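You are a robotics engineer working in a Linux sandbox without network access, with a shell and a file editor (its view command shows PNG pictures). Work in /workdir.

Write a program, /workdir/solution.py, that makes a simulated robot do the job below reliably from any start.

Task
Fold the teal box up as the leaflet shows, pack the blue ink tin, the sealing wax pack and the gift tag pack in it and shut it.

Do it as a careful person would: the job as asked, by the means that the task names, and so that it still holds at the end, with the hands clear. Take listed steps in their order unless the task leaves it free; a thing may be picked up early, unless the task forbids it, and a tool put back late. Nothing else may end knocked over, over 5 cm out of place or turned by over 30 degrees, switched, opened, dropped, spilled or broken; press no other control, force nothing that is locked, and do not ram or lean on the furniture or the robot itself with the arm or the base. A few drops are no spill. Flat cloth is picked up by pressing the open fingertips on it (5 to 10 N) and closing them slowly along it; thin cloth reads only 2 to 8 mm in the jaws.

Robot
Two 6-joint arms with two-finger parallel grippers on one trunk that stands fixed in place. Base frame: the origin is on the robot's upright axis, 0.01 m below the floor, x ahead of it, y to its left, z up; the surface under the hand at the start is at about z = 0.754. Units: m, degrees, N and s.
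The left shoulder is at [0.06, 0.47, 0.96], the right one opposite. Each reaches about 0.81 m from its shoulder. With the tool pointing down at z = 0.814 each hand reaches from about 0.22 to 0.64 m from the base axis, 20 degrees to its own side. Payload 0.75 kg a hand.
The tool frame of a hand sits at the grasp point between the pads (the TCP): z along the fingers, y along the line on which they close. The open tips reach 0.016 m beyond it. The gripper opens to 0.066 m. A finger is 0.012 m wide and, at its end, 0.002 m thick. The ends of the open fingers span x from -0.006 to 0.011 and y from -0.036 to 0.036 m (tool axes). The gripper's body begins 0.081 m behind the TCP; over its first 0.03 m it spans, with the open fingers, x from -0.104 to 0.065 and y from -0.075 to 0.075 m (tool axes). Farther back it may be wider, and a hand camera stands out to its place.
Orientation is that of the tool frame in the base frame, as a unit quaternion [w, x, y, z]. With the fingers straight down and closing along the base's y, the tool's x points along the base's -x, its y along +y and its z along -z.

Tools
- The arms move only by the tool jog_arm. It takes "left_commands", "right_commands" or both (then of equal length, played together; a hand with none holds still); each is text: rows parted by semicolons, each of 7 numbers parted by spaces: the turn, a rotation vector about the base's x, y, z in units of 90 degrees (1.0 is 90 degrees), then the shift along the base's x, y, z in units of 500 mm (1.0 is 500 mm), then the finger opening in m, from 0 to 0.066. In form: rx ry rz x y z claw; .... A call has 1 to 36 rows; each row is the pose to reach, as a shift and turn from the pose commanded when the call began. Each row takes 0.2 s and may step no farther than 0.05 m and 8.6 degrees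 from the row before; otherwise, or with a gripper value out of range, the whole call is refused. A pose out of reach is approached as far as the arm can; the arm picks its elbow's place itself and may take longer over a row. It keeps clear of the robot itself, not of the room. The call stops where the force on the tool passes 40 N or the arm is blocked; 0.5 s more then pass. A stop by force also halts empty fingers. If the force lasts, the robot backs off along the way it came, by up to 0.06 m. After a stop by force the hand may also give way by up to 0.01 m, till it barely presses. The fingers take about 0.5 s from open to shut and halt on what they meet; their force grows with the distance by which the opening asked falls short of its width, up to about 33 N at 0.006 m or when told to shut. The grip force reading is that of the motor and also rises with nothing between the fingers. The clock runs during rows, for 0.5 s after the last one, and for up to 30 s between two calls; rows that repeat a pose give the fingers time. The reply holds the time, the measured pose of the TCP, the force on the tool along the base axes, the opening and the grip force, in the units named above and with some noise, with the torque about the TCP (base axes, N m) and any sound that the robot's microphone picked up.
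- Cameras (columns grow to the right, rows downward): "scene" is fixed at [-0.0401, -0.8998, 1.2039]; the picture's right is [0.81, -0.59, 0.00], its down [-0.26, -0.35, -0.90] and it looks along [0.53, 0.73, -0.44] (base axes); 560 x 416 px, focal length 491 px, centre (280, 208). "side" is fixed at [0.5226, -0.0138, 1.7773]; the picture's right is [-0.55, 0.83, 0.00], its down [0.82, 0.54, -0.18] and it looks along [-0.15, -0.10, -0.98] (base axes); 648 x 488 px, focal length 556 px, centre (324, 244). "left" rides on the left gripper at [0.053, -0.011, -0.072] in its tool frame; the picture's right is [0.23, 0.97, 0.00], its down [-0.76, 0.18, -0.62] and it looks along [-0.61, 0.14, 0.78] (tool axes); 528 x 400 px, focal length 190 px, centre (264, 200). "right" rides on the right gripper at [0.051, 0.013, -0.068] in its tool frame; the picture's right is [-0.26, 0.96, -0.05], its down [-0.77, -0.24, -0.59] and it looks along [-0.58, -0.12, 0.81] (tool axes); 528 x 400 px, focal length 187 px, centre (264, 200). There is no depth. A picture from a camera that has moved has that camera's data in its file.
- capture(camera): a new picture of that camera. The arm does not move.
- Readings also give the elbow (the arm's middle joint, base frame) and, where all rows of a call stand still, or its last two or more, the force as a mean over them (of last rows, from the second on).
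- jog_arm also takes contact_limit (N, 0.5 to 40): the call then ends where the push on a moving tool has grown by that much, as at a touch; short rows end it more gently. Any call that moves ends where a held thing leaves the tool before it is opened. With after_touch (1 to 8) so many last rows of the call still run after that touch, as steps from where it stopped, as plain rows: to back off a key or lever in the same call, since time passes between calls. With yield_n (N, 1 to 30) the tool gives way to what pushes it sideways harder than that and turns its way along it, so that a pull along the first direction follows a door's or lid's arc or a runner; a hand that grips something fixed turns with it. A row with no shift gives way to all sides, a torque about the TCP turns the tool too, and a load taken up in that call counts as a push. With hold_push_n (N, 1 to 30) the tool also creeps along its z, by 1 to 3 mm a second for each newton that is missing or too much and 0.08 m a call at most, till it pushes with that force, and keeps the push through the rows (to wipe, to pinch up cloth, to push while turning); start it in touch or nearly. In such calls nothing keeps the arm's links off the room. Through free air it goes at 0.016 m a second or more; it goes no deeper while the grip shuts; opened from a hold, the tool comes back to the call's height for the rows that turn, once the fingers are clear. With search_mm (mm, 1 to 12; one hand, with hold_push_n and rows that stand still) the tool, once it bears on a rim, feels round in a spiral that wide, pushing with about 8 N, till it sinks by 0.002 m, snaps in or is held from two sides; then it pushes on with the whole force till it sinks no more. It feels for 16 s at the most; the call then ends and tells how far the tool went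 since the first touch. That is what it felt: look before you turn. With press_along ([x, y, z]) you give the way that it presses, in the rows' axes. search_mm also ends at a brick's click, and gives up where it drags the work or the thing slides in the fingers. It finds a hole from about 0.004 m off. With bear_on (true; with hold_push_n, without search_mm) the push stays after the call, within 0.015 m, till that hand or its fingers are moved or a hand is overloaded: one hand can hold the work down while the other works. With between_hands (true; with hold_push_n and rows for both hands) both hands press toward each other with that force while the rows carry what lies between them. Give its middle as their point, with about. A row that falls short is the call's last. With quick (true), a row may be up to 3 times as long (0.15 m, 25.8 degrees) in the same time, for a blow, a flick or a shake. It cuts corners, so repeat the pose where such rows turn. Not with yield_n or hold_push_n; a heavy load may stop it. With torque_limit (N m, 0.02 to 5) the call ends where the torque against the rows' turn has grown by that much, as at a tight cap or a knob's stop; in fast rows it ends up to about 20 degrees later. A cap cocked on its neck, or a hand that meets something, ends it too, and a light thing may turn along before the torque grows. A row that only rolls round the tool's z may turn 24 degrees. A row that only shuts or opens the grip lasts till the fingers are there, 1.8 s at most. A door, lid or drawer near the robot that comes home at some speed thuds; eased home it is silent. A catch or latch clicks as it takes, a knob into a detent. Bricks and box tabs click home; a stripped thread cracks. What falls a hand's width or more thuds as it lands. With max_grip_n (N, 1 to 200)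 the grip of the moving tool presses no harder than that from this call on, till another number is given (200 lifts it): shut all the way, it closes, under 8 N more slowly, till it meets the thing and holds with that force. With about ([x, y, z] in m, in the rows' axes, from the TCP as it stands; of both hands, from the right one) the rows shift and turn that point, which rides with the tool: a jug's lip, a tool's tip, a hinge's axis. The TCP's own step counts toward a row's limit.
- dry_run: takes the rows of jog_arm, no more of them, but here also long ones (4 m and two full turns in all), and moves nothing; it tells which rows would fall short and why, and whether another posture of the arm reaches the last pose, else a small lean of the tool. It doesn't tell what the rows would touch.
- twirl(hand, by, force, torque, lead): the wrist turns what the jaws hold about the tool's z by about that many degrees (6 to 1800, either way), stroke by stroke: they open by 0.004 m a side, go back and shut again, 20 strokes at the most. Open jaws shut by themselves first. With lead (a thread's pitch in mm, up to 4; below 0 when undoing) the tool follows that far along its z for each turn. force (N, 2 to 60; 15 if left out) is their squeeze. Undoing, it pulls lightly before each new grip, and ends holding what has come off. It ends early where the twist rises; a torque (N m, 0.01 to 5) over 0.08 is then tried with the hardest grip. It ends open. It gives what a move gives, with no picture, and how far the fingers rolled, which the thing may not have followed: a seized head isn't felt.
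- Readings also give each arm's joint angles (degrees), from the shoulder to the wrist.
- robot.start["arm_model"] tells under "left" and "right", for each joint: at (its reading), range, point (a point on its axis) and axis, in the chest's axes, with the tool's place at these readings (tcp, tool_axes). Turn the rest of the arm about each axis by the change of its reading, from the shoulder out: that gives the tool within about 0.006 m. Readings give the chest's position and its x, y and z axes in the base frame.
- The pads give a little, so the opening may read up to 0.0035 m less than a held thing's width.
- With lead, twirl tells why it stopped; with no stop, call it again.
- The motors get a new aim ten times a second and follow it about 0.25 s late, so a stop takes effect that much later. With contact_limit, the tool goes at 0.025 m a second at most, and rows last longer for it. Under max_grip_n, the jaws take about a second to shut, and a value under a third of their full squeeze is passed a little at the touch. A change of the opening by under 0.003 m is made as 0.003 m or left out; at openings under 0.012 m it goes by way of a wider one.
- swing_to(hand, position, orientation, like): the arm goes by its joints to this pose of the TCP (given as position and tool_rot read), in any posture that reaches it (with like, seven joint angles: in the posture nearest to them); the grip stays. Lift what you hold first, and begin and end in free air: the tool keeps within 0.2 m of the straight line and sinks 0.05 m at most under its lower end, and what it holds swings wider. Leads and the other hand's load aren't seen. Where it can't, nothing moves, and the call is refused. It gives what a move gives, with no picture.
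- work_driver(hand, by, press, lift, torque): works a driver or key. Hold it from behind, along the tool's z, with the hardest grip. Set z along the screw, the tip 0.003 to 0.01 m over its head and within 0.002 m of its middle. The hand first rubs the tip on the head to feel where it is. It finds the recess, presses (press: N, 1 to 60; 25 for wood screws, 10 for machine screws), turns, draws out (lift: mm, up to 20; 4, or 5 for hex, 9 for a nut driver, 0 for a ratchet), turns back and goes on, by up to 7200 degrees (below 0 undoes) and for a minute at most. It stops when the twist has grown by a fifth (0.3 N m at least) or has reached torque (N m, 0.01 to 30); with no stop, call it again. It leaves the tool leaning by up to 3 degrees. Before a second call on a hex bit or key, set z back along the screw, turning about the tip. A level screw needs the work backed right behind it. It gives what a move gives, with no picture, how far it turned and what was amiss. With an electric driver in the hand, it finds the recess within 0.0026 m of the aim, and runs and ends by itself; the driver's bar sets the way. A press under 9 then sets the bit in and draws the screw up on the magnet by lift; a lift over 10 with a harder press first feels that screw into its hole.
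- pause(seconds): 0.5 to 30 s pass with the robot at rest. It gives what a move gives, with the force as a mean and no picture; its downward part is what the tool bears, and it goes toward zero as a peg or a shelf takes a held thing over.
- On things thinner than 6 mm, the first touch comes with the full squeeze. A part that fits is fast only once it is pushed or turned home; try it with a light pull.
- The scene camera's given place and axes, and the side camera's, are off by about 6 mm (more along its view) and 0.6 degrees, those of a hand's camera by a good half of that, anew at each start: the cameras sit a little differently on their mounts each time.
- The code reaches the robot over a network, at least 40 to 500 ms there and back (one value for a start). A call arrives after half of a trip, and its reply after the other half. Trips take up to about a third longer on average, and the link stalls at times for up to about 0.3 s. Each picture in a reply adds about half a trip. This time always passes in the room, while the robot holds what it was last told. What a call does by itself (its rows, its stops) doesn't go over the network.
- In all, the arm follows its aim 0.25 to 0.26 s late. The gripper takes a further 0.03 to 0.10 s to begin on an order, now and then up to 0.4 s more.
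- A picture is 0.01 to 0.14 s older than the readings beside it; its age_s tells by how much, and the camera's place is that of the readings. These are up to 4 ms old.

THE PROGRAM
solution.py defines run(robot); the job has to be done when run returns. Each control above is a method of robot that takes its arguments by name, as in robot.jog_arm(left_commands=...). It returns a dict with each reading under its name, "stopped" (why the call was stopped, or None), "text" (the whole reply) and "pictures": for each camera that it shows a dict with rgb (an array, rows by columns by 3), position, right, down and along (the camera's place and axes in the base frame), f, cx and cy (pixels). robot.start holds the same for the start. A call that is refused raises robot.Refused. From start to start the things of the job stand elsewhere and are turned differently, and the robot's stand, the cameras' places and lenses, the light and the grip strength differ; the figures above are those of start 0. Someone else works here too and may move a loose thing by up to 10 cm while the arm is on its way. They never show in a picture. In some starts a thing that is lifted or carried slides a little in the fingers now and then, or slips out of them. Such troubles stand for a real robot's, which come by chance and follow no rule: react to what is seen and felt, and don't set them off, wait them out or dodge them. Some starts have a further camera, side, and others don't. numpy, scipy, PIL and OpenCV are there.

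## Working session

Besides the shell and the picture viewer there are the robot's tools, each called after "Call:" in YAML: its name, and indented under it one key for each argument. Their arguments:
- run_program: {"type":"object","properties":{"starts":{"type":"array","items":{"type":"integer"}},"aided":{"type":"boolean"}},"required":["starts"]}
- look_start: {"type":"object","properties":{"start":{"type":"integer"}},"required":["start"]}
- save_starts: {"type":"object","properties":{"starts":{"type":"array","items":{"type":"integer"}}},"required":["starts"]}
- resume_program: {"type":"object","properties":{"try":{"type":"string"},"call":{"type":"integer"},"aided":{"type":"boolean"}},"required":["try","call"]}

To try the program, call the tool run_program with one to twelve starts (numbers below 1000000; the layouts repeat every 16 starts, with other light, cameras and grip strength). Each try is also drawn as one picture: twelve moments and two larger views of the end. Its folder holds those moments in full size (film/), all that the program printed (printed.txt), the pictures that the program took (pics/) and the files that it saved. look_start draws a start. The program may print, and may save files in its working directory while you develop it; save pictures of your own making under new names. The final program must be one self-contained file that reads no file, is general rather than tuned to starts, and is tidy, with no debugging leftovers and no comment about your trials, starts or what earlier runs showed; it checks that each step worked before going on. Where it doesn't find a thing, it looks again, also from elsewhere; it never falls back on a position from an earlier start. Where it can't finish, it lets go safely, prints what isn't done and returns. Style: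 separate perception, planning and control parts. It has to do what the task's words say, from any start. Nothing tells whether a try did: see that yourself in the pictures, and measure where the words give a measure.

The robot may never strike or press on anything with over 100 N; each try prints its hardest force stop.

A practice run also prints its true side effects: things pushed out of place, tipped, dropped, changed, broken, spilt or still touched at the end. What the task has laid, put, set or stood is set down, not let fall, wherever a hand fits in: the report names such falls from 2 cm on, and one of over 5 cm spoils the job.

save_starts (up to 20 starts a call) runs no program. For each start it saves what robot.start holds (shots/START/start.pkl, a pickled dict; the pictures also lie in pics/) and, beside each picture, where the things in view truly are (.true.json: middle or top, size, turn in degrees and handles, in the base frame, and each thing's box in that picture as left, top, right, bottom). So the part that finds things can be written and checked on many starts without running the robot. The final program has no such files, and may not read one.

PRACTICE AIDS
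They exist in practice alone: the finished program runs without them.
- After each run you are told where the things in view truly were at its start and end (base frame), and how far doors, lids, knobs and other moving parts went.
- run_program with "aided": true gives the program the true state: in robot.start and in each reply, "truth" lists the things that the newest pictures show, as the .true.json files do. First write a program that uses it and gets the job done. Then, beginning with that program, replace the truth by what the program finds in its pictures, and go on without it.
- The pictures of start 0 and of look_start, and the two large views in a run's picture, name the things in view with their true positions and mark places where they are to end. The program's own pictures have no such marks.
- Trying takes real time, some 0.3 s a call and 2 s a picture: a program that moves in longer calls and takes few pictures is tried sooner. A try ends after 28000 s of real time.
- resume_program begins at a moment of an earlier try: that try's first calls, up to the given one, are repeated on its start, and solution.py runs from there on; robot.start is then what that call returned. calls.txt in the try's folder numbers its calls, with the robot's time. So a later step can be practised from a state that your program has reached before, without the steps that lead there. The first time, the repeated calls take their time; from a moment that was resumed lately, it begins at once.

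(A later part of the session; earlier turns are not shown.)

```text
truly, parts that move: teal box front wall turns from 90 (shut) to 0 (open) degrees: -0 at the start, -1.6 to 90.5 on the way, 89.5 at the end; teal box wall top turns from 90 (shut) to 0 (open) degrees: -0 at the start, -0.2 to 97.6 on the way, 85.9 at the end; teal box left side turns from 90 (shut) to 0 (open) degrees: 0 at the start, 0 to 143.4 on the way, 89.6 at the end; teal box left front ear turns from 90 (shut) to 0 (open) degrees: -0 at the start, -20 to 140.9 on the way, 89.6 at the end; teal box inner wall turns from 90 (shut) to 0 (open) degrees: -0 at the start, -0 to 109.5 on the way, 93.3 at the end; teal box right side turns from 90 (shut) to 0 (open) degrees: 0 at the start, 0 to 144.7 on the way, 89.9 at the end; teal box back wall turns from 90 (shut) to 0 (open) degrees: -0 at the start, -2.4 to 90.5 on the way, 87.6 at the end; teal box right front ear turns from 90 (shut) to 0 (open) degrees: -0 at the start, -23.6 to 141.8 on the way, 89.6 at the end
shut the lid |  moved -1 2 -0 err -1 2 0.4
  698 met 0.89 moved 1 4 -0 err -0 0 0.4 BW 88/88 lid 91/92 LF 90/88
MARK call 699 t 1519.5

start 82: the program ran to its end; ended at 1726 s after 800 calls; force stops 0; side effects: none; picture: runs/083_start82/film.png
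truly, at the start (base frame, m): teal box middle [0.352, -0.146, 0.738], turned -175.0 degrees; blue ink tin middle [0.332, 0.157, 0.75], turned 83.0 degrees; teal box inside top [0.352, -0.147, 0.74], turned -175.0 degrees; sealing wax pack middle [0.401, 0.175, 0.75], turned -64.0 degrees; gift tag pack middle [0.463, 0.219, 0.749], turned 37.0 degrees; teal box left side middle [0.472, -0.135, 0.738], turned to 0.0 degrees (shut 90.0, open 0.0); picking tray middle [0.402, 0.184, 0.742], turned -70.0 degrees; teal box front wall middle [0.342, -0.038, 0.738], turned to -0.0 degrees (shut 90.0, open 0.0); teal box left front ear middle [0.462, -0.028, 0.738], turned to -0.0 degrees (shut 90.0, open 0.0); teal box back wall middle [0.362, -0.254, 0.738], turned to -0.0 degrees (shut 90.0, open 0.0); teal box left back ear middle [0.482, -0.242, 0.738], turned to 0.0 degrees (shut 90.0, open 0.0); teal box wall top middle [0.34, -0.008, 0.738], turned to -0.0 degrees (shut 90.0, open 0.0); teal box inner wall middle [0.337, 0.021, 0.738], turned to -0.0 degrees (shut 90.0, open 0.0); teal box right side middle [0.232, -0.157, 0.738], turned to 0.0 degrees (shut 90.0, open 0.0); box leaflet middle [0.64, -0.241, 0.869], turned -102.0 degrees; teal box right front ear middle [0.222, -0.049, 0.738], turned to -0.0 degrees (shut 90.0, open 0.0)
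truly, at the end (base frame, m): teal box middle [0.353, -0.036, 0.738], turned -166.0 degrees; blue ink tin middle [0.313, -0.024, 0.749], turned -76.0 degrees; teal box inside top [0.353, -0.038, 0.74], turned -166.0 degrees; sealing wax pack middle [0.374, -0.085, 0.749], turned 14.0 degrees; gift tag pack middle [0.38, -0.012, 0.748], turned -76.0 degrees; picking tray middle [0.402, 0.184, 0.742], turned -70.0 degrees; teal box right back ear middle [0.308, -0.128, 0.765], turned to 89.5 degrees (shut 90.0, open 0.0); teal box back wall middle [0.372, -0.116, 0.765], turned to 87.6 degrees (shut 90.0, open 0.0); teal box left back ear middle [0.434, -0.097, 0.765], turned to 89.4 degrees (shut 90.0, open 0.0); teal box right lid wing middle [0.268, -0.061, 0.771], turned to 94.4 degrees (shut 90.0, open 0.0); teal box lid middle [0.354, -0.043, 0.791], turned to 92.2 degrees (shut 90.0, open 0.0); teal box right side middle [0.261, -0.058, 0.765], turned to 89.5 degrees (shut 90.0, open 0.0); teal box wall top middle [0.334, 0.04, 0.792], turned to 83.8 degrees (shut 90.0, open 0.0); box leaflet middle [0.657, -0.24, 0.869], turned -99.0 degrees; teal box left front ear middle [0.397, 0.056, 0.765], turned to 89.6 degrees (shut 90.0, open 0.0); teal box front wall middle [0.333, 0.043, 0.765], turned to 89.5 degrees (shut 90.0, open 0.0)
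truly, parts that move: teal box left side turns from 90 (shut) to 0 (open) degrees: 0 at the start, 0 to 145.7 on the way, 89.3 at the end; teal box front wall turns from 90 (shut) to 0 (open) degrees: -0 at the start, -2.7 to 90.5 on the way, 89.5 at the end; teal box left front ear turns from 90 (shut) to 0 (open) degrees: -0 at the start, -26.3 to 141.7 on the way, 89.6 at the end; teal box back wall turns from 90 (shut) to 0 (open) degrees: -0 at the start, -2.3 to 90.5 on the way, 87.6 at the end; teal box left back ear turns from 90 (shut) to 0 (open) degrees: 0 at the start, -26.2 to 151.6 on the way, 89.4 at the end; teal box wall top turns from 90 (shut) to 0 (open) degrees: -0 at the start, -0.2 to 97.5 on the way, 83.8 at the end; teal box inner wall turns from 90 (shut) to 0 (open) degrees: -0 at the start, -0 to 110.8 on the way, 95.4 at the end; teal box right side turns from 90 (shut) to 0 (open) degrees: 0 at the start, 0 to 143.8 on the way, 89.5 at the end
shut the lid | moved 0 -0 0 err -1 -3 0.1
  798 met 0.80 moved 1 0 0 err -1 -2 -0.0 BW 87/88 lid 91/92 LF 90/88
MARK call 799 t 1722.4

start 83: the program ran to its end; ended at 1515 s after 730 calls; force stops 0; side effects: none; picture: runs/083_start83/film.png
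truly, at the start (base frame, m): teal box middle [0.402, -0.086, 0.737], turned -164.0 degrees; blue ink tin middle [0.257, 0.215, 0.749], turned -42.0 degrees; teal box inside top [0.403, -0.088, 0.738], turned -164.0 degrees; sealing wax pack middle [0.343, 0.232, 0.749], turned 142.0 degrees; gift tag pack middle [0.414, 0.246, 0.748], turned -34.0 degrees; teal box right front ear middle [0.256, -0.017, 0.737], turned to -0.0 degrees (shut 90.0, open 0.0); teal box right side middle [0.286, -0.12, 0.737], turned to 0.0 degrees (shut 90.0, open 0.0); teal box front wall middle [0.371, 0.018, 0.737], turned to -0.0 degrees (shut 90.0, open 0.0); teal box wall top middle [0.363, 0.046, 0.737], turned to -0.0 degrees (shut 90.0, open 0.0); picking tray middle [0.327, 0.24, 0.741], turned -86.0 degrees; teal box inner wall middle [0.355, 0.075, 0.737], turned to -0.0 degrees (shut 90.0, open 0.0); teal box right back ear middle [0.317, -0.223, 0.737], turned to 0.0 degrees (shut 90.0, open 0.0); teal box back wall middle [0.433, -0.19, 0.737], turned to -0.0 degrees (shut 90.0, open 0.0); teal box left front ear middle [0.487, 0.051, 0.737], turned to -0.0 degrees (shut 90.0, open 0.0); teal box left side middle [0.518, -0.052, 0.737], turned to 0.0 degrees (shut 90.0, open 0.0); desk calendar middle [0.648, 0.422, 0.83], turned 118.0 degrees
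truly, at the end (base frame, m): teal box middle [0.383, -0.012, 0.737], turned -165.0 degrees; blue ink tin middle [0.347, -0.006, 0.748], turned 104.0 degrees; teal box inside top [0.383, -0.014, 0.738], turned -165.0 degrees; sealing wax pack middle [0.405, -0.056, 0.748], turned -165.0 degrees; gift tag pack middle [0.411, 0.02, 0.747], turned -75.0 degrees; picking tray middle [0.327, 0.24, 0.741], turned -86.0 degrees; teal box right back ear middle [0.34, -0.104, 0.763], turned to 89.5 degrees (shut 90.0, open 0.0); desk calendar middle [0.648, 0.422, 0.83], turned 118.0 degrees; teal box back wall middle [0.404, -0.092, 0.763], turned to 87.6 degrees (shut 90.0, open 0.0); teal box wall top middle [0.363, 0.064, 0.79], turned to 88.6 degrees (shut 90.0, open 0.0); teal box front wall middle [0.362, 0.067, 0.763], turned to 89.5 degrees (shut 90.0, open 0.0); teal box left front ear middle [0.425, 0.08, 0.763], turned to 89.6 degrees (shut 90.0, open 0.0); teal box inner wall middle [0.364, 0.06, 0.764], turned to 90.6 degrees (shut 90.0, open 0.0); teal box lid flap middle [0.365, 0.056, 0.768], turned to 87.4 degrees (shut 90.0, open 0.0); teal box right front ear middle [0.3, 0.047, 0.763], turned to 89.6 degrees (shut 90.0, open 0.0); teal box right lid wing middle [0.299, -0.038, 0.77], turned to 95.9 degrees (shut 90.0, open 0.0)
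truly, parts that move: teal box right front ear turns from 90 (shut) to 0 (open) degrees: -0 at the start, -26.1 to 141.4 on the way, 89.6 at the end; teal box right side turns from 90 (shut) to 0 (open) degrees: 0 at the start, 0 to 145.6 on the way, 90.1 at the end; teal box front wall turns from 90 (shut) to 0 (open) degrees: -0 at the start, -5.4 to 90.5 on the way, 89.5 at the end; teal box wall top turns from 90 (shut) to 0 (open) degrees: -0 at the start, -0.1 to 97.7 on the way, 88.6 at the end; teal box inner wall turns from 90 (shut) to 0 (open) degrees: -0 at the start, -0 to 109.8 on the way, 90.6 at the end; teal box right back ear turns from 90 (shut) to 0 (open) degrees: 0 at the start, -26.1 to 152.5 on the way, 89.5 at the end; teal box back wall turns from 90 (shut) to 0 (open) degrees: -0 at the start, -1.8 to 90.5 on the way, 87.6 at the end; teal box left front ear turns from 90 (shut) to 0 (open) degrees: -0 at the start, -27.9 to 140.6 on the way, 89.6 at the end
shut the lid | moved -2 0 0 err -2 -2 0.1
  728 met 0.76 moved 0 4 -0 err 0 -2 -0.2 BW 89/88 lid 92/92 LF 90/87
MARK call 729 t 1512.5

start 84: the program ran to its end; ended at 1995 s after 961 calls; force stops 1, the hardest at 47 N; side effects: pz tray was pushed out of place; picture: runs/083_start84/film.png
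truly, at the start (base frame, m): teal box middle [0.403, -0.13, 0.749], turned -171.0 degrees; blue ink tin middle [0.604, 0.186, 0.761], turned 173.0 degrees; teal box inside top [0.403, -0.132, 0.751], turned -171.0 degrees; sealing wax pack middle [0.493, 0.182, 0.761], turned -75.0 degrees; gift tag pack middle [0.409, 0.169, 0.761], turned -96.0 degrees; teal box right front ear middle [0.267, -0.043, 0.749], turned to -0.0 degrees (shut 90.0, open 0.0); teal box right side middle [0.284, -0.149, 0.749], turned to 0.0 degrees (shut 90.0, open 0.0); teal box front wall middle [0.386, -0.023, 0.749], turned to -0.0 degrees (shut 90.0, open 0.0); teal box wall top middle [0.381, 0.006, 0.749], turned to -0.0 degrees (shut 90.0, open 0.0); teal box inner wall middle [0.376, 0.035, 0.749], turned to -0.0 degrees (shut 90.0, open 0.0); teal box right back ear middle [0.301, -0.256, 0.749], turned to 0.0 degrees (shut 90.0, open 0.0); picking tray middle [0.514, 0.172, 0.754], turned -92.0 degrees; teal box back wall middle [0.42, -0.237, 0.749], turned to -0.0 degrees (shut 90.0, open 0.0); teal box left front ear middle [0.505, -0.005, 0.749], turned to -0.0 degrees (shut 90.0, open 0.0); teal box left side middle [0.522, -0.111, 0.749], turned to 0.0 degrees (shut 90.0, open 0.0); teal box right lid wing middle [0.329, -0.36, 0.749], turned to 0.0 degrees (shut 90.0, open 0.0)
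truly, at the end (base frame, m): teal box middle [0.361, -0.055, 0.749], turned -165.0 degrees; blue ink tin middle [0.32, -0.043, 0.76], turned 104.0 degrees; sealing wax pack middle [0.385, -0.101, 0.759], turned 16.0 degrees; gift tag pack middle [0.391, -0.032, 0.759], turned 105.0 degrees; teal box right back ear middle [0.319, -0.148, 0.776], turned to 89.5 degrees (shut 90.0, open 0.0); teal box back wall middle [0.382, -0.135, 0.776], turned to 87.6 degrees (shut 90.0, open 0.0); teal box right lid wing middle [0.276, -0.082, 0.781], turned to 93.4 degrees (shut 90.0, open 0.0); teal box left back ear middle [0.444, -0.114, 0.776], turned to 89.5 degrees (shut 90.0, open 0.0); teal box right side middle [0.27, -0.079, 0.776], turned to 90.2 degrees (shut 90.0, open 0.0); teal box lid middle [0.363, -0.062, 0.802], turned to 92.6 degrees (shut 90.0, open 0.0); box leaflet middle [0.662, -0.278, 0.88], turned -69.0 degrees; teal box wall top middle [0.341, 0.021, 0.803], turned to 78.5 degrees (shut 90.0, open 0.0); teal box left front ear middle [0.403, 0.037, 0.776], turned to 89.6 degrees (shut 90.0, open 0.0); teal box front wall middle [0.34, 0.024, 0.776], turned to 89.6 degrees (shut 90.0, open 0.0)
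truly, parts that move: teal box right front ear turns from 90 (shut) to 0 (open) degrees: -0 at the start, -28 to 158.9 on the way, 89.6 at the end; teal box right side turns from 90 (shut) to 0 (open) degrees: 0 at the start, 0 to 146.9 on the way, 90.2 at the end; teal box front wall turns from 90 (shut) to 0 (open) degrees: -0 at the start, -1.4 to 122 on the way, 89.6 at the end; teal box wall top turns from 90 (shut) to 0 (open) degrees: -0 at the start, -37.6 to 92.2 on the way, 78.5 at the end; teal box inner wall turns from 90 (shut) to 0 (open) degrees: -0 at the start, -8.2 to 115.7 on the way, 100.7 at the end; teal box right back ear turns from 90 (shut) to 0 (open) degrees: 0 at the start, -27.9 to 153.2 on the way, 89.5 at the end; teal box back wall turns from 90 (shut) to 0 (open) degrees: -0 at the start, -2.7 to 90.5 on the way, 87.6 at the end; teal box left front ear turns from 90 (shut) to 0 (open) degrees: -0 at the start, -27.9 to 158.2 on the way, 89.6 at the end
shut the lid | 90/78
  959 met 0.79 moved -1 4 -0 err -2 -2 -0.1 WT 90/78 IW 90/101 BW 89/88 lid 91/93 LF 90/87
MARK call 960 t 1991.7

start 85: the program ran to its end; ended at 1578 s after 751 calls; force stops 0; side effects: none; picture: runs/083_start85/film.png
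truly, at the start (base frame, m): teal box middle [0.326, 0.043, 0.744], turned -176.0 degrees; blue ink tin middle [0.216, 0.352, 0.755], turned 50.0 degrees; teal box inside top [0.326, 0.041, 0.745], turned -176.0 degrees; sealing wax pack middle [0.283, 0.337, 0.756], turned 83.0 degrees; gift tag pack middle [0.37, 0.342, 0.755], turned 6.0 degrees; teal box right side middle [0.206, 0.034, 0.744], turned to 0.0 degrees (shut 90.0, open 0.0); teal box back wall middle [0.334, -0.065, 0.744], turned to -0.0 degrees (shut 90.0, open 0.0); teal box front wall middle [0.318, 0.151, 0.744], turned to -0.0 degrees (shut 90.0, open 0.0); teal box right back ear middle [0.214, -0.074, 0.744], turned to 0.0 degrees (shut 90.0, open 0.0); teal box right front ear middle [0.198, 0.141, 0.744], turned to -0.0 degrees (shut 90.0, open 0.0); teal box wall top middle [0.316, 0.18, 0.744], turned to -0.0 degrees (shut 90.0, open 0.0); teal box left side middle [0.446, 0.051, 0.744], turned to 0.0 degrees (shut 90.0, open 0.0); teal box inner wall middle [0.314, 0.21, 0.744], turned to -0.0 degrees (shut 90.0, open 0.0); teal box left back ear middle [0.454, -0.056, 0.744], turned to 0.0 degrees (shut 90.0, open 0.0); teal box left front ear middle [0.438, 0.159, 0.744], turned to -0.0 degrees (shut 90.0, open 0.0); teal box lid middle [0.341, -0.168, 0.744], turned to 0.0 degrees (shut 90.0, open 0.0)
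truly, at the end (base frame, m): teal box middle [0.408, -0.046, 0.744], turned -176.0 degrees; blue ink tin middle [0.372, -0.031, 0.754], turned 94.0 degrees; teal box inside top [0.408, -0.048, 0.745], turned -176.0 degrees; sealing wax pack middle [0.425, -0.096, 0.754], turned -177.0 degrees; gift tag pack middle [0.439, -0.028, 0.754], turned 95.0 degrees; picking tray middle [0.285, 0.349, 0.749], turned -86.0 degrees; teal box right back ear middle [0.349, -0.129, 0.77], turned to 89.5 degrees (shut 90.0, open 0.0); teal box back wall middle [0.414, -0.129, 0.77], turned to 87.6 degrees (shut 90.0, open 0.0); teal box left back ear middle [0.478, -0.12, 0.77], turned to 89.5 degrees (shut 90.0, open 0.0); teal box right lid wing middle [0.32, -0.056, 0.777], turned to 93.7 degrees (shut 90.0, open 0.0); teal box lid middle [0.408, -0.053, 0.797], turned to 92.3 degrees (shut 90.0, open 0.0); teal box right side middle [0.314, -0.053, 0.77], turned to 89.7 degrees (shut 90.0, open 0.0); box leaflet middle [0.615, 0.15, 0.875], turned -84.0 degrees; teal box wall top middle [0.402, 0.032, 0.797], turned to 85.2 degrees (shut 90.0, open 0.0); teal box right front ear middle [0.337, 0.027, 0.77], turned to 89.6 degrees (shut 90.0, open 0.0); teal box front wall middle [0.402, 0.035, 0.77], turned to 89.5 degrees (shut 90.0, open 0.0)
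truly, parts that move: teal box right side turns from 90 (shut) to 0 (open) degrees: 0 at the start, 0 to 148.2 on the way, 89.7 at the end; teal box back wall turns from 90 (shut) to 0 (open) degrees: -0 at the start, -2.3 to 90.5 on the way, 87.6 at the end; teal box front wall turns from 90 (shut) to 0 (open) degrees: -0 at the start, -0.9 to 90.5 on the way, 89.5 at the end; teal box right back ear turns from 90 (shut) to 0 (open) degrees: 0 at the start, -42.7 to 153.9 on the way, 89.5 at the end; teal box right front ear turns from 90 (shut) to 0 (open) degrees: -0 at the start, -42.7 to 141.5 on the way, 89.6 at the end; teal box wall top turns from 90 (shut) to 0 (open) degrees: -0 at the start, -0.1 to 97.5 on the way, 85.2 at the end; teal box left side turns from 90 (shut) to 0 (open) degrees: 0 at the start, 0 to 146.5 on the way, 89.8 at the end; teal box inner wall turns from 90 (shut) to 0 (open) degrees: -0 at the start, -0 to 109.1 on the way, 94 at the end
shut the lid | .72 moved 2 1 -0 err 2 5 0.7
  749 met 0.84 moved 2 3 -0 err 1 2 0.7 BW 89/88 lid 90/92 LF 90/88
MARK call 750 t 1574.5

start 86: the program ran to its end; ended at 1552 s after 756 calls; force stops 1, the hardest at 40 N; side effects: none; picture: runs/083_start86/film.png
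truly, at the start (base frame, m): teal box middle [0.339, -0.087, 0.747], turned 179.0 degrees; blue ink tin middle [0.277, 0.371, 0.758], turned 64.0 degrees; teal box inside top [0.338, -0.089, 0.749], turned 179.0 degrees; sealing wax pack middle [0.282, 0.289, 0.76], turned -143.0 degrees; gift tag pack middle [0.306, 0.208, 0.758], turned -105.0 degrees; teal box front wall middle [0.34, 0.021, 0.747], turned to -0.0 degrees (shut 90.0, open 0.0); teal box wall top middle [0.341, 0.051, 0.747], turned to -0.0 degrees (shut 90.0, open 0.0); teal box left side middle [0.459, -0.089, 0.747], turned to 0.0 degrees (shut 90.0, open 0.0); teal box right side middle [0.218, -0.085, 0.747], turned to 0.0 degrees (shut 90.0, open 0.0); teal box back wall middle [0.337, -0.195, 0.747], turned to -0.0 degrees (shut 90.0, open 0.0); teal box left front ear middle [0.461, 0.019, 0.747], turned to -0.0 degrees (shut 90.0, open 0.0); teal box inner wall middle [0.341, 0.08, 0.747], turned to -0.0 degrees (shut 90.0, open 0.0); teal box right front ear middle [0.22, 0.022, 0.747], turned to -0.0 degrees (shut 90.0, open 0.0); teal box left back ear middle [0.457, -0.196, 0.747], turned to 0.0 degrees (shut 90.0, open 0.0); teal box right back ear middle [0.216, -0.193, 0.747], turned to 0.0 degrees (shut 90.0, open 0.0); box leaflet middle [0.61, -0.037, 0.878], turned -98.0 degrees
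truly, at the end (base frame, m): teal box middle [0.349, -0.017, 0.747], turned -170.0 degrees; blue ink tin middle [0.308, -0.006, 0.757], turned 99.0 degrees; teal box inside top [0.349, -0.018, 0.749], turned -170.0 degrees; sealing wax pack middle [0.365, -0.064, 0.758], turned -170.0 degrees; gift tag pack middle [0.38, 0.01, 0.757], turned 100.0 degrees; picking tray middle [0.305, 0.283, 0.752], turned 2.0 degrees; teal box right back ear middle [0.299, -0.106, 0.774], turned to 89.5 degrees (shut 90.0, open 0.0); teal box back wall middle [0.364, -0.098, 0.774], turned to 87.6 degrees (shut 90.0, open 0.0); teal box wall top middle [0.335, 0.061, 0.8], turned to 88.1 degrees (shut 90.0, open 0.0); teal box front wall middle [0.334, 0.064, 0.774], turned to 89.5 degrees (shut 90.0, open 0.0); teal box left front ear middle [0.399, 0.072, 0.774], turned to 89.6 degrees (shut 90.0, open 0.0); teal box inner wall middle [0.335, 0.057, 0.774], turned to 91.2 degrees (shut 90.0, open 0.0); teal box lid flap middle [0.336, 0.052, 0.778], turned to 87.4 degrees (shut 90.0, open 0.0); teal box left back ear middle [0.427, -0.082, 0.774], turned to 89.5 degrees (shut 90.0, open 0.0); teal box right front ear middle [0.271, 0.049, 0.774], turned to 89.6 degrees (shut 90.0, open 0.0); teal box right lid wing middle [0.263, -0.036, 0.78], turned to 93.2 degrees (shut 90.0, open 0.0)
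truly, parts that move: teal box front wall turns from 90 (shut) to 0 (open) degrees: -0 at the start, -2.6 to 90.5 on the way, 89.5 at the end; teal box wall top turns from 90 (shut) to 0 (open) degrees: -0 at the start, -0.1 to 97.5 on the way, 88.1 at the end; teal box left side turns from 90 (shut) to 0 (open) degrees: 0 at the start, 0 to 145.8 on the way, 89.6 at the end; teal box right side turns from 90 (shut) to 0 (open) degrees: 0 at the start, 0 to 142.7 on the way, 89.5 at the end; teal box back wall turns from 90 (shut) to 0 (open) degrees: -0 at the start, -1.8 to 90.5 on the way, 87.6 at the end; teal box left front ear turns from 90 (shut) to 0 (open) degrees: -0 at the start, -24.9 to 142.1 on the way, 89.6 at the end; teal box inner wall turns from 90 (shut) to 0 (open) degrees: -0 at the start, -0 to 109.9 on the way, 91.2 at the end; teal box right front ear turns from 90 (shut) to 0 (open) degrees: -0 at the start, -17.4 to 141.9 on the way, 89.6 at the end
shut the lid |  moved -1 3 0 err -3 8 0.5
  754 met 0.77 moved -0 3 -0 err -2 5 0.5 BW 89/88 lid 91/92 LF 90/87
MARK call 755 t 1549.5

start 91: the program ran to its end; ended at 1767 s after 898 calls; force stops 0; side effects: none; picture: runs/083_start91/film.png
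truly, at the start (base frame, m): teal box middle [0.323, -0.219, 0.74], turned -178.0 degrees; blue ink tin middle [0.389, 0.219, 0.752], turned -14.0 degrees; teal box inside top [0.323, -0.221, 0.742], turned -178.0 degrees; sealing wax pack middle [0.378, 0.134, 0.752], turned 149.0 degrees; gift tag pack middle [0.356, 0.044, 0.752], turned 42.0 degrees; teal box left side middle [0.443, -0.216, 0.74], turned to 0.0 degrees (shut 90.0, open 0.0); teal box front wall middle [0.319, -0.111, 0.74], turned to -0.0 degrees (shut 90.0, open 0.0); teal box left front ear middle [0.44, -0.108, 0.74], turned to -0.0 degrees (shut 90.0, open 0.0); teal box wall top middle [0.318, -0.081, 0.74], turned to -0.0 degrees (shut 90.0, open 0.0); teal box inner wall middle [0.318, -0.052, 0.74], turned to -0.0 degrees (shut 90.0, open 0.0); teal box back wall middle [0.326, -0.328, 0.74], turned to -0.0 degrees (shut 90.0, open 0.0); teal box left back ear middle [0.447, -0.323, 0.74], turned to 0.0 degrees (shut 90.0, open 0.0); teal box right side middle [0.202, -0.223, 0.74], turned to 0.0 degrees (shut 90.0, open 0.0); box leaflet middle [0.573, -0.361, 0.872], turned -87.0 degrees; teal box right front ear middle [0.199, -0.116, 0.74], turned to -0.0 degrees (shut 90.0, open 0.0); teal box right back ear middle [0.206, -0.331, 0.74], turned to 0.0 degrees (shut 90.0, open 0.0)
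truly, at the end (base frame, m): teal box middle [0.313, -0.221, 0.74], turned -180.0 degrees; blue ink tin middle [0.271, -0.202, 0.751], turned 89.0 degrees; teal box inside top [0.313, -0.223, 0.742], turned -180.0 degrees; sealing wax pack middle [0.315, -0.272, 0.751], turned -180.0 degrees; gift tag pack middle [0.356, 0.044, 0.752], turned 42.0 degrees; teal box lid flap middle [0.313, -0.474, 0.88], turned to 48.8 degrees (shut 90.0, open 0.0); teal box right lid wing middle [0.224, -0.4, 0.834], turned to 91.7 degrees (shut 90.0, open 0.0); teal box lid middle [0.313, -0.409, 0.815], turned to -1.1 degrees (shut 90.0, open 0.0); teal box left lid wing middle [0.401, -0.4, 0.833], turned to 94.4 degrees (shut 90.0, open 0.0); teal box back wall middle [0.313, -0.324, 0.756], turned to 35.7 degrees (shut 90.0, open 0.0); teal box right back ear middle [0.248, -0.299, 0.767], turned to 90.0 degrees (shut 90.0, open 0.0); teal box left back ear middle [0.378, -0.3, 0.767], turned to 87.9 degrees (shut 90.0, open 0.0); teal box right side middle [0.219, -0.221, 0.767], turned to 89.7 degrees (shut 90.0, open 0.0); teal box left side middle [0.407, -0.221, 0.767], turned to 89.2 degrees (shut 90.0, open 0.0); teal box wall top middle [0.312, -0.143, 0.793], turned to 89.3 degrees (shut 90.0, open 0.0); box leaflet middle [0.601, -0.363, 0.872], turned -89.0 degrees
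truly, parts that move: teal box left side turns from 90 (shut) to 0 (open) degrees: 0 at the start, 0 to 146.7 on the way, 89.2 at the end; teal box front wall turns from 90 (shut) to 0 (open) degrees: -0 at the start, -2.1 to 90.5 on the way, 89.5 at the end; teal box left front ear turns from 90 (shut) to 0 (open) degrees: -0 at the start, -27.9 to 141.9 on the way, 89.6 at the end; teal box wall top turns from 90 (shut) to 0 (open) degrees: -0 at the start, -0.1 to 97.5 on the way, 89.3 at the end; teal box inner wall turns from 90 (shut) to 0 (open) degrees: -0 at the start, -0 to 109.9 on the way, 90 at the end; teal box back wall turns from 90 (shut) to 0 (open) degrees: -0 at the start, -1.7 to 90.5 on the way, 35.7 at the end; teal box left back ear turns from 90 (shut) to 0 (open) degrees: 0 at the start, -27.9 to 151 on the way, 87.9 at the end; teal box right side turns from 90 (shut) to 0 (open) degrees: 0 at the start, 0 to 145.9 on the way, 89.7 at the end
pack the sealing wax pack | r85 25 -> 310 -220 0] [r8 25]  896 met 0.62 moved 2 -1 -0 err -1 0 -0.3
 [r84 -68]
FAILED the hands have no room for it
```

```bash
cd /workdir; ls -d runs/08[23]* | head -30; ./sum 083; grep -H FORCED runs/083*/log.txt
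```

```text
runs/083_start76
runs/083_start77
runs/083_start78
runs/083_start79
runs/083_start80
runs/083_start81
runs/083_start82
runs/083_start83
runs/083_start84
runs/083_start85
runs/083_start86
runs/083_start91
083_start76 fb:0|s:12+8s L-67 !3|fbe:1|nbe:1|ffe:1+1s|nfe:1|sfw:1|lfw:1+1s L6 !1|bw:1|lw:9+3s L7 !2|lf:3 !1|sboif:1+1s|pbit:1+1s|pswp:1+1s|pgtp:1|sl:1+1s L7 => ok 1851.2
083_start77 fb:0|s:15+6s L-62 !5|fbe:1+1s|nbe:1|ffe:1+1s|nfe:1+1s|sfw:1|lfw:1+1s !1|bw:1|lw:11+4s|lf:5+2s|sboif:1|pbit:1|pswp:1|pgtp:1|sl:1 L6 => ok 1761.7
083_start78 fb:0|s:11+4s L5 !3|fbe:1|nbe:1|ffe:1+1s|nfe:1+1s|sfw:1|lfw:2+1s !2|bw:1|lw:10+3s|lf:5 !1|sboif:1|pbit:1|pswp:1+1s|pgtp:1|sl:1 L6 => ok 1596.0
083_start79 fb:0|s:13+2s L-3 !1|fbe:1+1s|nbe:1+1s|ffe:1 L6|nfe:1+1s|sfw:1|lfw:1+1s !1|bw:1|lw:10+4s|lf:3+1s !1|sboif:1+1s|pbit:1|pswp:1+1s|pgtp:1|sl:1 L7 => ok 1679.2
083_start80 fb:0|s:11+1s L6 !2|fbe:1+1s|nbe:1|ffe:1|nfe:1+1s|sfw:1|lfw:1+1s !1|bw:1|lw:11+3s !2|lf:3 !1|sboif:1|pbit:1|pswp:1+1s|pgtp:1|sl:1 L7 => ok 1432.3
083_start81 fb:0|s:12+3s L-26 !1|fbe:1|nbe:1|ffe:1+1s|nfe:1+1s|sfw:1|lfw:1+1s|bw:1|lw:11+2s|lf:3|sboif:1|pbit:1|pswp:1+1s|pgtp:1|sl:1 L6 => ok 1519.5
083_start82 fb:0|s:11+1s L-19 !2|fbe:1|nbe:1+1s|ffe:1+1s|nfe:1+1s|sfw:1+1s|lfw:2+1s L5 !1|bw:1|lw:12+5s !1|lf:4 !1|sboif:1+1s|pbit:1|pswp:1+1s|pgtp:1|sl:2 L7 => ok 1722.4
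083_start83 fb:0|s:12+3s L-45|fbe:1+1s|nbe:1|ffe:1|nfe:1+1s|sfw:1|lfw:1+1s !1|bw:1|lw:10+2s|lf:4|sboif:1+1s|pbit:1|pswp:1+1s|pgtp:1|sl:1+1s L7 => ok 1512.5
083_start84 fb:0|s:13 !4|fbe:1+1s|nbe:1|ffe:1|nfe:1+1s|sfw:1|lfw:3 !1|bw:1|lw:11+2s !1|lf:4|sboif:0+2s|pbit:1|pswp:1+1s|pgtp:1+1s|sl:1 L6 => ok 1991.7
083_start85 fb:0|s:10+4s L-31 !1|fbe:1|nbe:1|ffe:1+1s|nfe:1+1s|sfw:1|lfw:2+1s !2|bw:1|lw:10+2s !1|lf:4+1s !2|sboif:1|pbit:1 L2|pswp:1 !1|pgtp:1|sl:1 L6 => ok 1574.5
083_start86 fb:0|s:13+3s L-25 !4|fbe:1+1s|nbe:1|ffe:1+1s|nfe:1|sfw:1+1s|lfw:1+1s !2|bw:1|lw:11+4s L7 !1|lf:4 !1|sboif:1|pbit:1|pswp:1|pgtp:1|sl:1 L6 => ok 1549.5
083_start91 fb:0|s:14+9s L-39|fbe:1+1s|nbe:1+1s|ffe:1|nfe:1 L0|sfw:1|lfw:1+1s !2|bw:1|lw:12+5s L7 !1|lf:4|sboif:1|pbit:1+1s|pswp:-3+9s L-68 => the hands have no room for it 19
runs/083_start76/log.txt:   FORCED STOP 3
runs/083_start78/log.txt:   FORCED STOP 13
runs/083_start82/log.txt:   FORCED STOP 9
runs/083_start84/log.txt:   FORCED STOP 3
runs/083_start85/log.txt:   FORCED STOP 13
runs/083_start86/log.txt:   FORCED STOP 3
```

```bash
cd /workdir && W=170 ./seg 083 91 'pack the' | cut -c1-220; echo; W=130 ./seg 083 84 'lock the' | cut -c1-170 | head -90
```

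```text
== pack the blue ink tin: 716 pack met 0.90 moved -2 2 1 size [72. 48. 18.] err [ 1. 2. -0.] 0
 [l25 25 -> 310 -160 -5] [r12 25] 719 glimpse 0.68 moved 1 1 0 err -2 1 0.0
 727 met 0.69 moved 2 -2 0 err -2 -2 -0.0
 [l25 23] 729 pack met 0.52 moved 2 0 0 size [72. 48. 18.] err [ 3. 2. -0.] 0
 735 pack met 0.46 moved -3 0 1 size [72. 48. 18.] err [ 3. -1. -1.] 1 tilt 1
 735 glimpse 0.74 moved 0 1 0 err -1 -1 0.0
 744 pack met 0.90 moved 2 -1 -1 size [74. 49. 18.] err [ 0. 1. -1.] 0 slot 2 4 -1
MARK call 745 t 1521.9
== pack the sealing wax pack: 750 pack met 0.94 moved 2 0 -6 size [108. 32. 18.] err [1. 1. 2.] -0
 [l49 18 -> 280 -100 -5] [r8 25] 753 glimpse 0.85 moved -3 1 0 err -4 0 0.3
 761 met 0.73 moved 0 0 0 err -3 -2 0.1
 [l49 18] 763 pack met 0.73 moved -2 -1 0 size [108. 32. 18.] err [-1. 1. 2.] -0
 770 pack met 0.61 moved -3 -1 1 size [108. 32. 18.] err [-3. -0. 0.] 1 tilt 19
 770 glimpse 0.72 moved 2 1 0 err 0 0 -0.1
 780 pack met 0.79 moved 1 1 0 size [109. 31. 18.] err [ 2. -2. 0.] 0 slot -7 3 0
 [r127 25 -> 290 -180 -5] [r8 25] 782 glimpse 0.58 moved -3 34 0 err -4 34 0.3
 786 met 0.56 moved -1 0 0 err -1 0 -0.3
 790 met 0.60 moved -1 1 0 err -1 0 -0.3
 [r127 25 -> 290 -180 -5] [r8 25] 798 met 0.56 moved 0 0 0 err -2 0 -0.2
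 802 met 0.62 moved 0 1 0 err -1 0 -0.2
 [r127 25] 804 pack met 0.00 moved 0 0 0 size [109. 31. 18.] err [ 16. -81. 0.] 0
 810 met 0.56 moved 0 -1 0 err -1 0 -0.2
 818 pack met 0.80 moved 1 -2 1 size [110. 31. 18.] err [ 2. -1. 0.] 1 slot -6 2 1
 [r127 25 -> 290 -260 -5] [r8 24] 820 glimpse 0.49 moved -2 23 1 err -3 23 0.4
 824 met 0.54 moved 0 0 0 err -1 0 -0.2
 828 met 0.61 moved 0 1 0 err -1 0 -0.2
 [r126 25 -> 310 -260 -0] [r8 25] 836 met 0.61 moved 0 3 -1 err -1 0 -0.3
 [r126 25] 838 pack met 0.00 moved 0 0 0 size [110. 31. 18.] err [ 30. -77. 0.] -4
 844 met 0.69 moved -1 0 0 err -2 0 -0.3
 852 pack met 0.81 moved -5 1 0 size [109. 32. 18.] err [-1. 2. 1.] 0 slot -6 2 0
 [r85 25 -> 310 -340 0] [r8 21] 854 glimpse 0.51 moved -1 25 1 err -3 26 0.2
 858 met 0.61 moved 0 0 0 err -1 1 -0.3
 [r85 25 -> 310 -340 -0] [r8 21] 866 met 0.61 moved 1 2 -1 err -1 1 -0.2
 [r85 25] 868 pack met 0.00 moved 0 0 0 size [109. 32. 18.] err [-1. 83. 1.] 1
 874 met 0.63 moved 0 -1 0 err -1 0 -0.2
 882 pack met 0.85 moved 6 0 0 size [109. 32. 18.] err [-2. 2. 0.] 1 slot -7 2 1
 [r85 25 -> 310 -220 -0] [r8 25] 884 glimpse 0.57 moved -1 22 1 err -3 22 0.4
 888 met 0.63 moved 0 1 0 err -2 1 -0.2
 [r85 25 -> 310 -220 0] [r8 25] 896 met 0.62 moved 2 -1 0 err -1 0 -0.3
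 [r84 -68]
FAILED the hands have no room for it

== lock the front wall: [l30 10] 312 glimpse 0.65 moved 1 1 1 err 0 0 1.3
 315 NBE=91 FBE=90 NS=88 FS=87 WT=1 NFE=84 FFE=84 FW=26 | box 2 2 0 | r e -1 0 0 w9 g0 F 0 0 24
 317 IW=5 WT=6 NFE=87 FW=67 NS=86 FS=86 FFE=86 | box 2 2 0 | l e 1 2 -1 w66 g0 F 7 -5 -4
 319 NFE=97 WT=80 IW=13 FW=91 NS=88 FS=88 FFE=97 | box 2 2 0 | l e 5 2 3 w57 g0 F 1 2 0
 FORCED STOP 3
 329 met 0.32 moved 1 0 6 err 0 51 0.2 FW 88/50 WT 90/41 IW 90/2
 334 met 0.32 moved 10 -84 6 err 0 -33 -0.1 FW 34/50 WT 24/41 IW 5/2
 348 met 0.51 moved 6 -53 6 err -1 -2 -0.1 FW 51/50 WT 35/41 IW 7/2
 352 met 0.68 moved 0 1 0 err -1 -1 0.0 FW 50/50 WT 41/41 IW 3/2
 [l31 17] 355 glimpse 0.72 moved 0 -2 0 err -1 -3 0.2
 358 IW=2 WT=41 NFE=85 FW=50 FFE=85 | box 1 2 0 | r e -2 0 0 w10 g0 F 0 -4 30
 360 NFE=87 FW=68 FFE=87 | box 1 2 0 | l e 2 2 -2 w66 g0 F 6 -6 -4
 362 IW=0 NFE=94 WT=35 FW=91 NS=86 FFE=94 | box 2 2 0 | l e 0 -4 19 w52 g0 F -5 6 27
 364 NFE=128 FW=92 FS=86 FFE=131 | box 2 2 0 | l e 0 -5 29 w50 g0 F -9 12 34
 366 IW=-4 WT=17 NFE=150 FW=105 NS=69 FS=69 FFE=150 | box 2 1 0 | l e 0 -16 36 w44 g0 F -4 5 27
 368 IW=-2 WT=9 NFE=147 FW=109 NS=61 FS=61 FFE=147 | box 2 1 0 | l e 0 -19 36 w35 g0 F -5 7 21
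 370 IW=-4 NFE=148 WT=8 FW=110 NS=59 FS=59 FFE=148 | box 2 1 0 | l e 0 -20 37 w30 g0 F -4 7 22
 372 WT=2 NFE=158 FW=120 NS=49 FS=49 FFE=158 | box 2 2 0 | l e 0 -26 51 w33 g0 F -3 1 35
 374 NFE=155 FFE=155 | box 2 2 0 | l e 0 -26 51 w33 g0 F -3 4 17
 376 IW=-8 WT=-25 FW=122 NS=44 FS=44 | box 2 2 0 | l e 0 -27 44 w3 g0 F -2 0 23
 379 IW=-4 WT=-38 NFE=145 FW=117 NS=46 FS=46 FFE=146 | box 2 2 0 | l e 0 -23 43 w2 g0 F 0 -7 16
 381 WT=17 NFE=121 FW=92 IW=3 NS=66 FS=68 FFE=96 | box 2 2 0 | l e 13 -9 29 w23 g0 F 0 6 17
 383 WT=-7 FW=104 NFE=136 IW=-2 NS=64 FS=66 FFE=139 | box 2 2 0 | l e 14 -8 31 w6 g0 F -2 10 20
 386 WT=-3 NFE=98 FW=86 IW=0 NS=68 FS=68 FFE=92 | box 2 1 0 | l e 14 2 26 w3 g0 F -2 5 16
 388 NFE=107 FW=93 NS=70 FFE=96 | box 2 1 0 | l e 14 0 28 w3 g0 F -8 21 24
 390 WT=3 NFE=103 FW=87 FFE=92 | box 2 -6 -1 | r e 0 0 0 w10 g0 F 1 0 -4
 392 | box 3 -6 0 | r e 3 -6 -2 w0 g0 F -11 -12 0
 394 FFE=89 FS=90 BW=-2 | box 4 -6 1 tilt 1 | r e -4 -4 -6 w0 g0 F 6 3 29
 396 NFE=104 FS=92 | box 4 -6 1 tilt 2 | r e -4 -5 -7 w0 g0 F -1 -3 30
 398 FW=89 | box 5 -6 1 tilt 2 | l e 16 -3 28 w2 g0 F 1 3 29
 400 | box 5 -6 1 tilt 2 | l e 16 -3 28 w2 g0 F 3 1 30
 402 | box 5 -6 1 tilt 2 | l e 16 -3 28 w3 g0 F 2 0 27
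 404 NFE=96 FW=81 NS=71 | box 6 -5 1 tilt 1 | l e 10 -3 23 w2 g0 F 1 -2 10
 407 NFE=103 WT=10 FW=85 BW=0 | box 7 -5 2 | l e 15 -3 30 w2 g0 F -3 15 24
 410 NFE=101 WT=2 FW=86 | box 7 -5 2 | l e 15 -3 28 w2 g0 F 3 -3 17
 413 | box 7 -5 2 | l e 15 -3 28 w3 g0 F 3 -2 18
 415 NFE=95 FW=80 | box 7 -5 2 | l e 9 -3 23 w2 g0 F 1 -1 9
 418 NFE=104 WT=9 FW=86 NS=73 | box 8 -5 3 | l e 14 -3 30 w2 g0 F -4 16 25
 421 NFE=101 WT=2 | box 8 -5 3 | l e 14 -3 29 w3 g0 F 3 -4 17
 424 | box 8 -5 3 | l e 14 -3 28 w3 g0 F 3 -2 18
 427 NFE=116 WT=24 FW=74 IW=5 | box 8 -5 3 | l e 13 -4 25 w25 g0 F -2 8 5
 429 FS=86 | box 8 -5 3 | r e 0 0 1 w0 g0 F 10 6 -2
 431 IW=1 WT=5 NFE=92 FW=69 | box 6 -6 4 | l e 5 3 0 w60 g0 F 0 1 -4
 436 met 0.50 moved 7 -6 3 err 1 0 -0.6 FW 59/69 WT 22/5 IW 4/1 NS 88/73 NFE 84/92
 440 met 0.46 moved 7 -8 4 err 1 -2 0.5 FW 62/69 WT 18/5 IW -1/1 NS 88/73 NFE 84/92
 454 met 0.51 moved 4 -9 4 err -1 -3 0.1 FW 69/69 WT 3/5 IW 2/1 NS 88/73
 458 met 0.45 moved 1 1 0 err 0 -2 0.1 FW 61/69 WT 19/5 IW -1/1 NS 88/73 NFE 84/92
 [l31 11] 461 glimpse 0.48 moved -14 -2 0 err -15 -4 0.5 FW 61/69 WT 19/5 NS 88/73 NFE 84/92
 467 met 0.43 moved 1 0 0 err 1 -2 -0.4 FW 63/69 WT 18/5 IW -3/1 NS 88/73 NFE 84/92
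 471 met 0.40 moved 2 2 0 err 1 0 0.4 FW 60/69 WT 20/5 IW 1/1 NS 88/73 NFE 84/92
 485 met 0.51 moved -1 -1 0 err -2 -3 0.1 FW 69/69 WT 4/5 IW 1/1 NS 88/73
 489 met 0.47 moved 1 1 0 err 0 -2 0.1 FW 60/69 WT 19/5 IW -0/1 NS 88/73 NFE 84/92
 [l31 11] 494 | box 0 2 0 | r e 0 -1 0 w10 g0 F 1 0 26
 496 FW=70 | box 0 2 0 | l e 0 0 1 w66 g0 F 5 -6 -3
 498 NFE=112 WT=70 IW=19 FW=92 NS=86 FFE=116 | box 0 2 0 | l e 3 0 6 w57 g0 F -5 13 12
 500 WT=66 IW=28 | box 0 2 0 | l e 3 -2 13 w52 g0 F -8 18 18
 502 NFE=109 WT=48 IW=56 NS=87 FS=88 FFE=113 | box 0 2 0 | l e 3 -4 17 w46 g0 F -6 17 17
 ! 503 stopped in row 4 (left hand): the held thing left the tool
 506 NFE=92 IW=76 FW=90 WT=66 FFE=92 | box 0 2 0 | l e 2 -1 0 w36 g0 F -1 6 3
 508 IW=85 WT=69 | box 0 2 0 | l e 2 0 1 w28 g0 F -4 12 6
 510 NFE=90 IW=83 FW=88 FFE=90 | box 0 2 0 | l e 1 0 1 w34 g0 F 2 -7 16
 512 | box 0 2 0 | l e 1 0 2 w34 g0 F -1 10 -4
 514 FW=90 IW=110 | box 0 2 0 | l e 2 0 0 w9 g0 F -3 14 4
 517 WT=67 NS=88 | box -2 4 -1 | l e 0 0 -3 w12 g0 F 7 -19 -9
 519 IW=106 WT=61 | box -2 4 -1 | l e 0 -3 4 w21 g0 F -3 7 3
 521 IW=115 WT=65 | box -2 4 -1 | l e 1 2 4 w9 g0 F -6 16 10
 524 WT=63 | box -2 4 -1 | l e 0 -1 0 w11 g0 F 6 -15 -5
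 526 | box -2 4 -1 | l e 0 3 3 w9 g0 F -6 17 6
 528 WT=65 BW=-1 | box 0 2 0 tilt 1 | r e 0 1 0 w10 g0 F 0 0 -4
 530 | box 0 2 0 tilt 2 | r e 0 0 0 w0 g0 F -11 -9 0
 532 WT=66 | box 0 2 0 tilt 2 | r e -1 1 0 w0 g0 F 9 6 29
 534 IW=113 WT=67 | box 0 2 0 tilt 2 | r e -1 1 0 w0 g0 F 2 2 30
 536 IW=103 WT=78 | box 0 2 0 tilt 2 | l e 1 1 1 w9 g0 F 1 -2 13
 ! 537 heard: click, click
 538 IW=100 WT=80 | box 0 2 0 tilt 1 | l e 1 0 1 w9 g0 F 2 -3 13
 540 | box 0 2 0 tilt 1 | l e 1 0 1 w9 g0 F 1 -4 12
 541 | box 0 2 0 tilt 1 | l e 1 0 1 w9 g0 F 1 -4 12
 542 | box 0 2 0 tilt 1 | l e 1 0 1 w9 g0 F 1 -4 12
 543 | box 0 2 0 tilt 1 | l e 1 0 1 w9 g0 F 1 -4 12
 544 | box 0 2 0 tilt 1 | l e 1 0 1 w9 g0 F 1 -4 12
 545 | box 0 2 0 tilt 1 | l e 1 0 1 w9 g0 F 1 -4 12
 546 | box 0 2 0 tilt 1 | l e 1 0 1 w9 g0 F 1 -4 12
 547 | box 0 2 0 tilt 1 | l e 1 0 1 w9 g0 F 1 -4 12
 548 | box 0 2 0 tilt 1 | l e 1 0 1 w9 g0 F 1 -4 12
 551 IW=88 WT=92 FS=89 NS=89 BW=0 | box 1 2 0 | l e 1 -3 4 w26 g0 F 3 -9 -4
 553 | box 1 2 0 | r e 1 -1 0 w0 g0 F 10 5 -2
 555 | box 1 2 0 | l e -1 -1 1 w59 g0 F 1 1 -3
 560 met 0.71 moved -1 0 0 err -1 -2 0.1 FW 90/90 WT 91/91 IW 91/88
MARK call 561 t 1145.3
```

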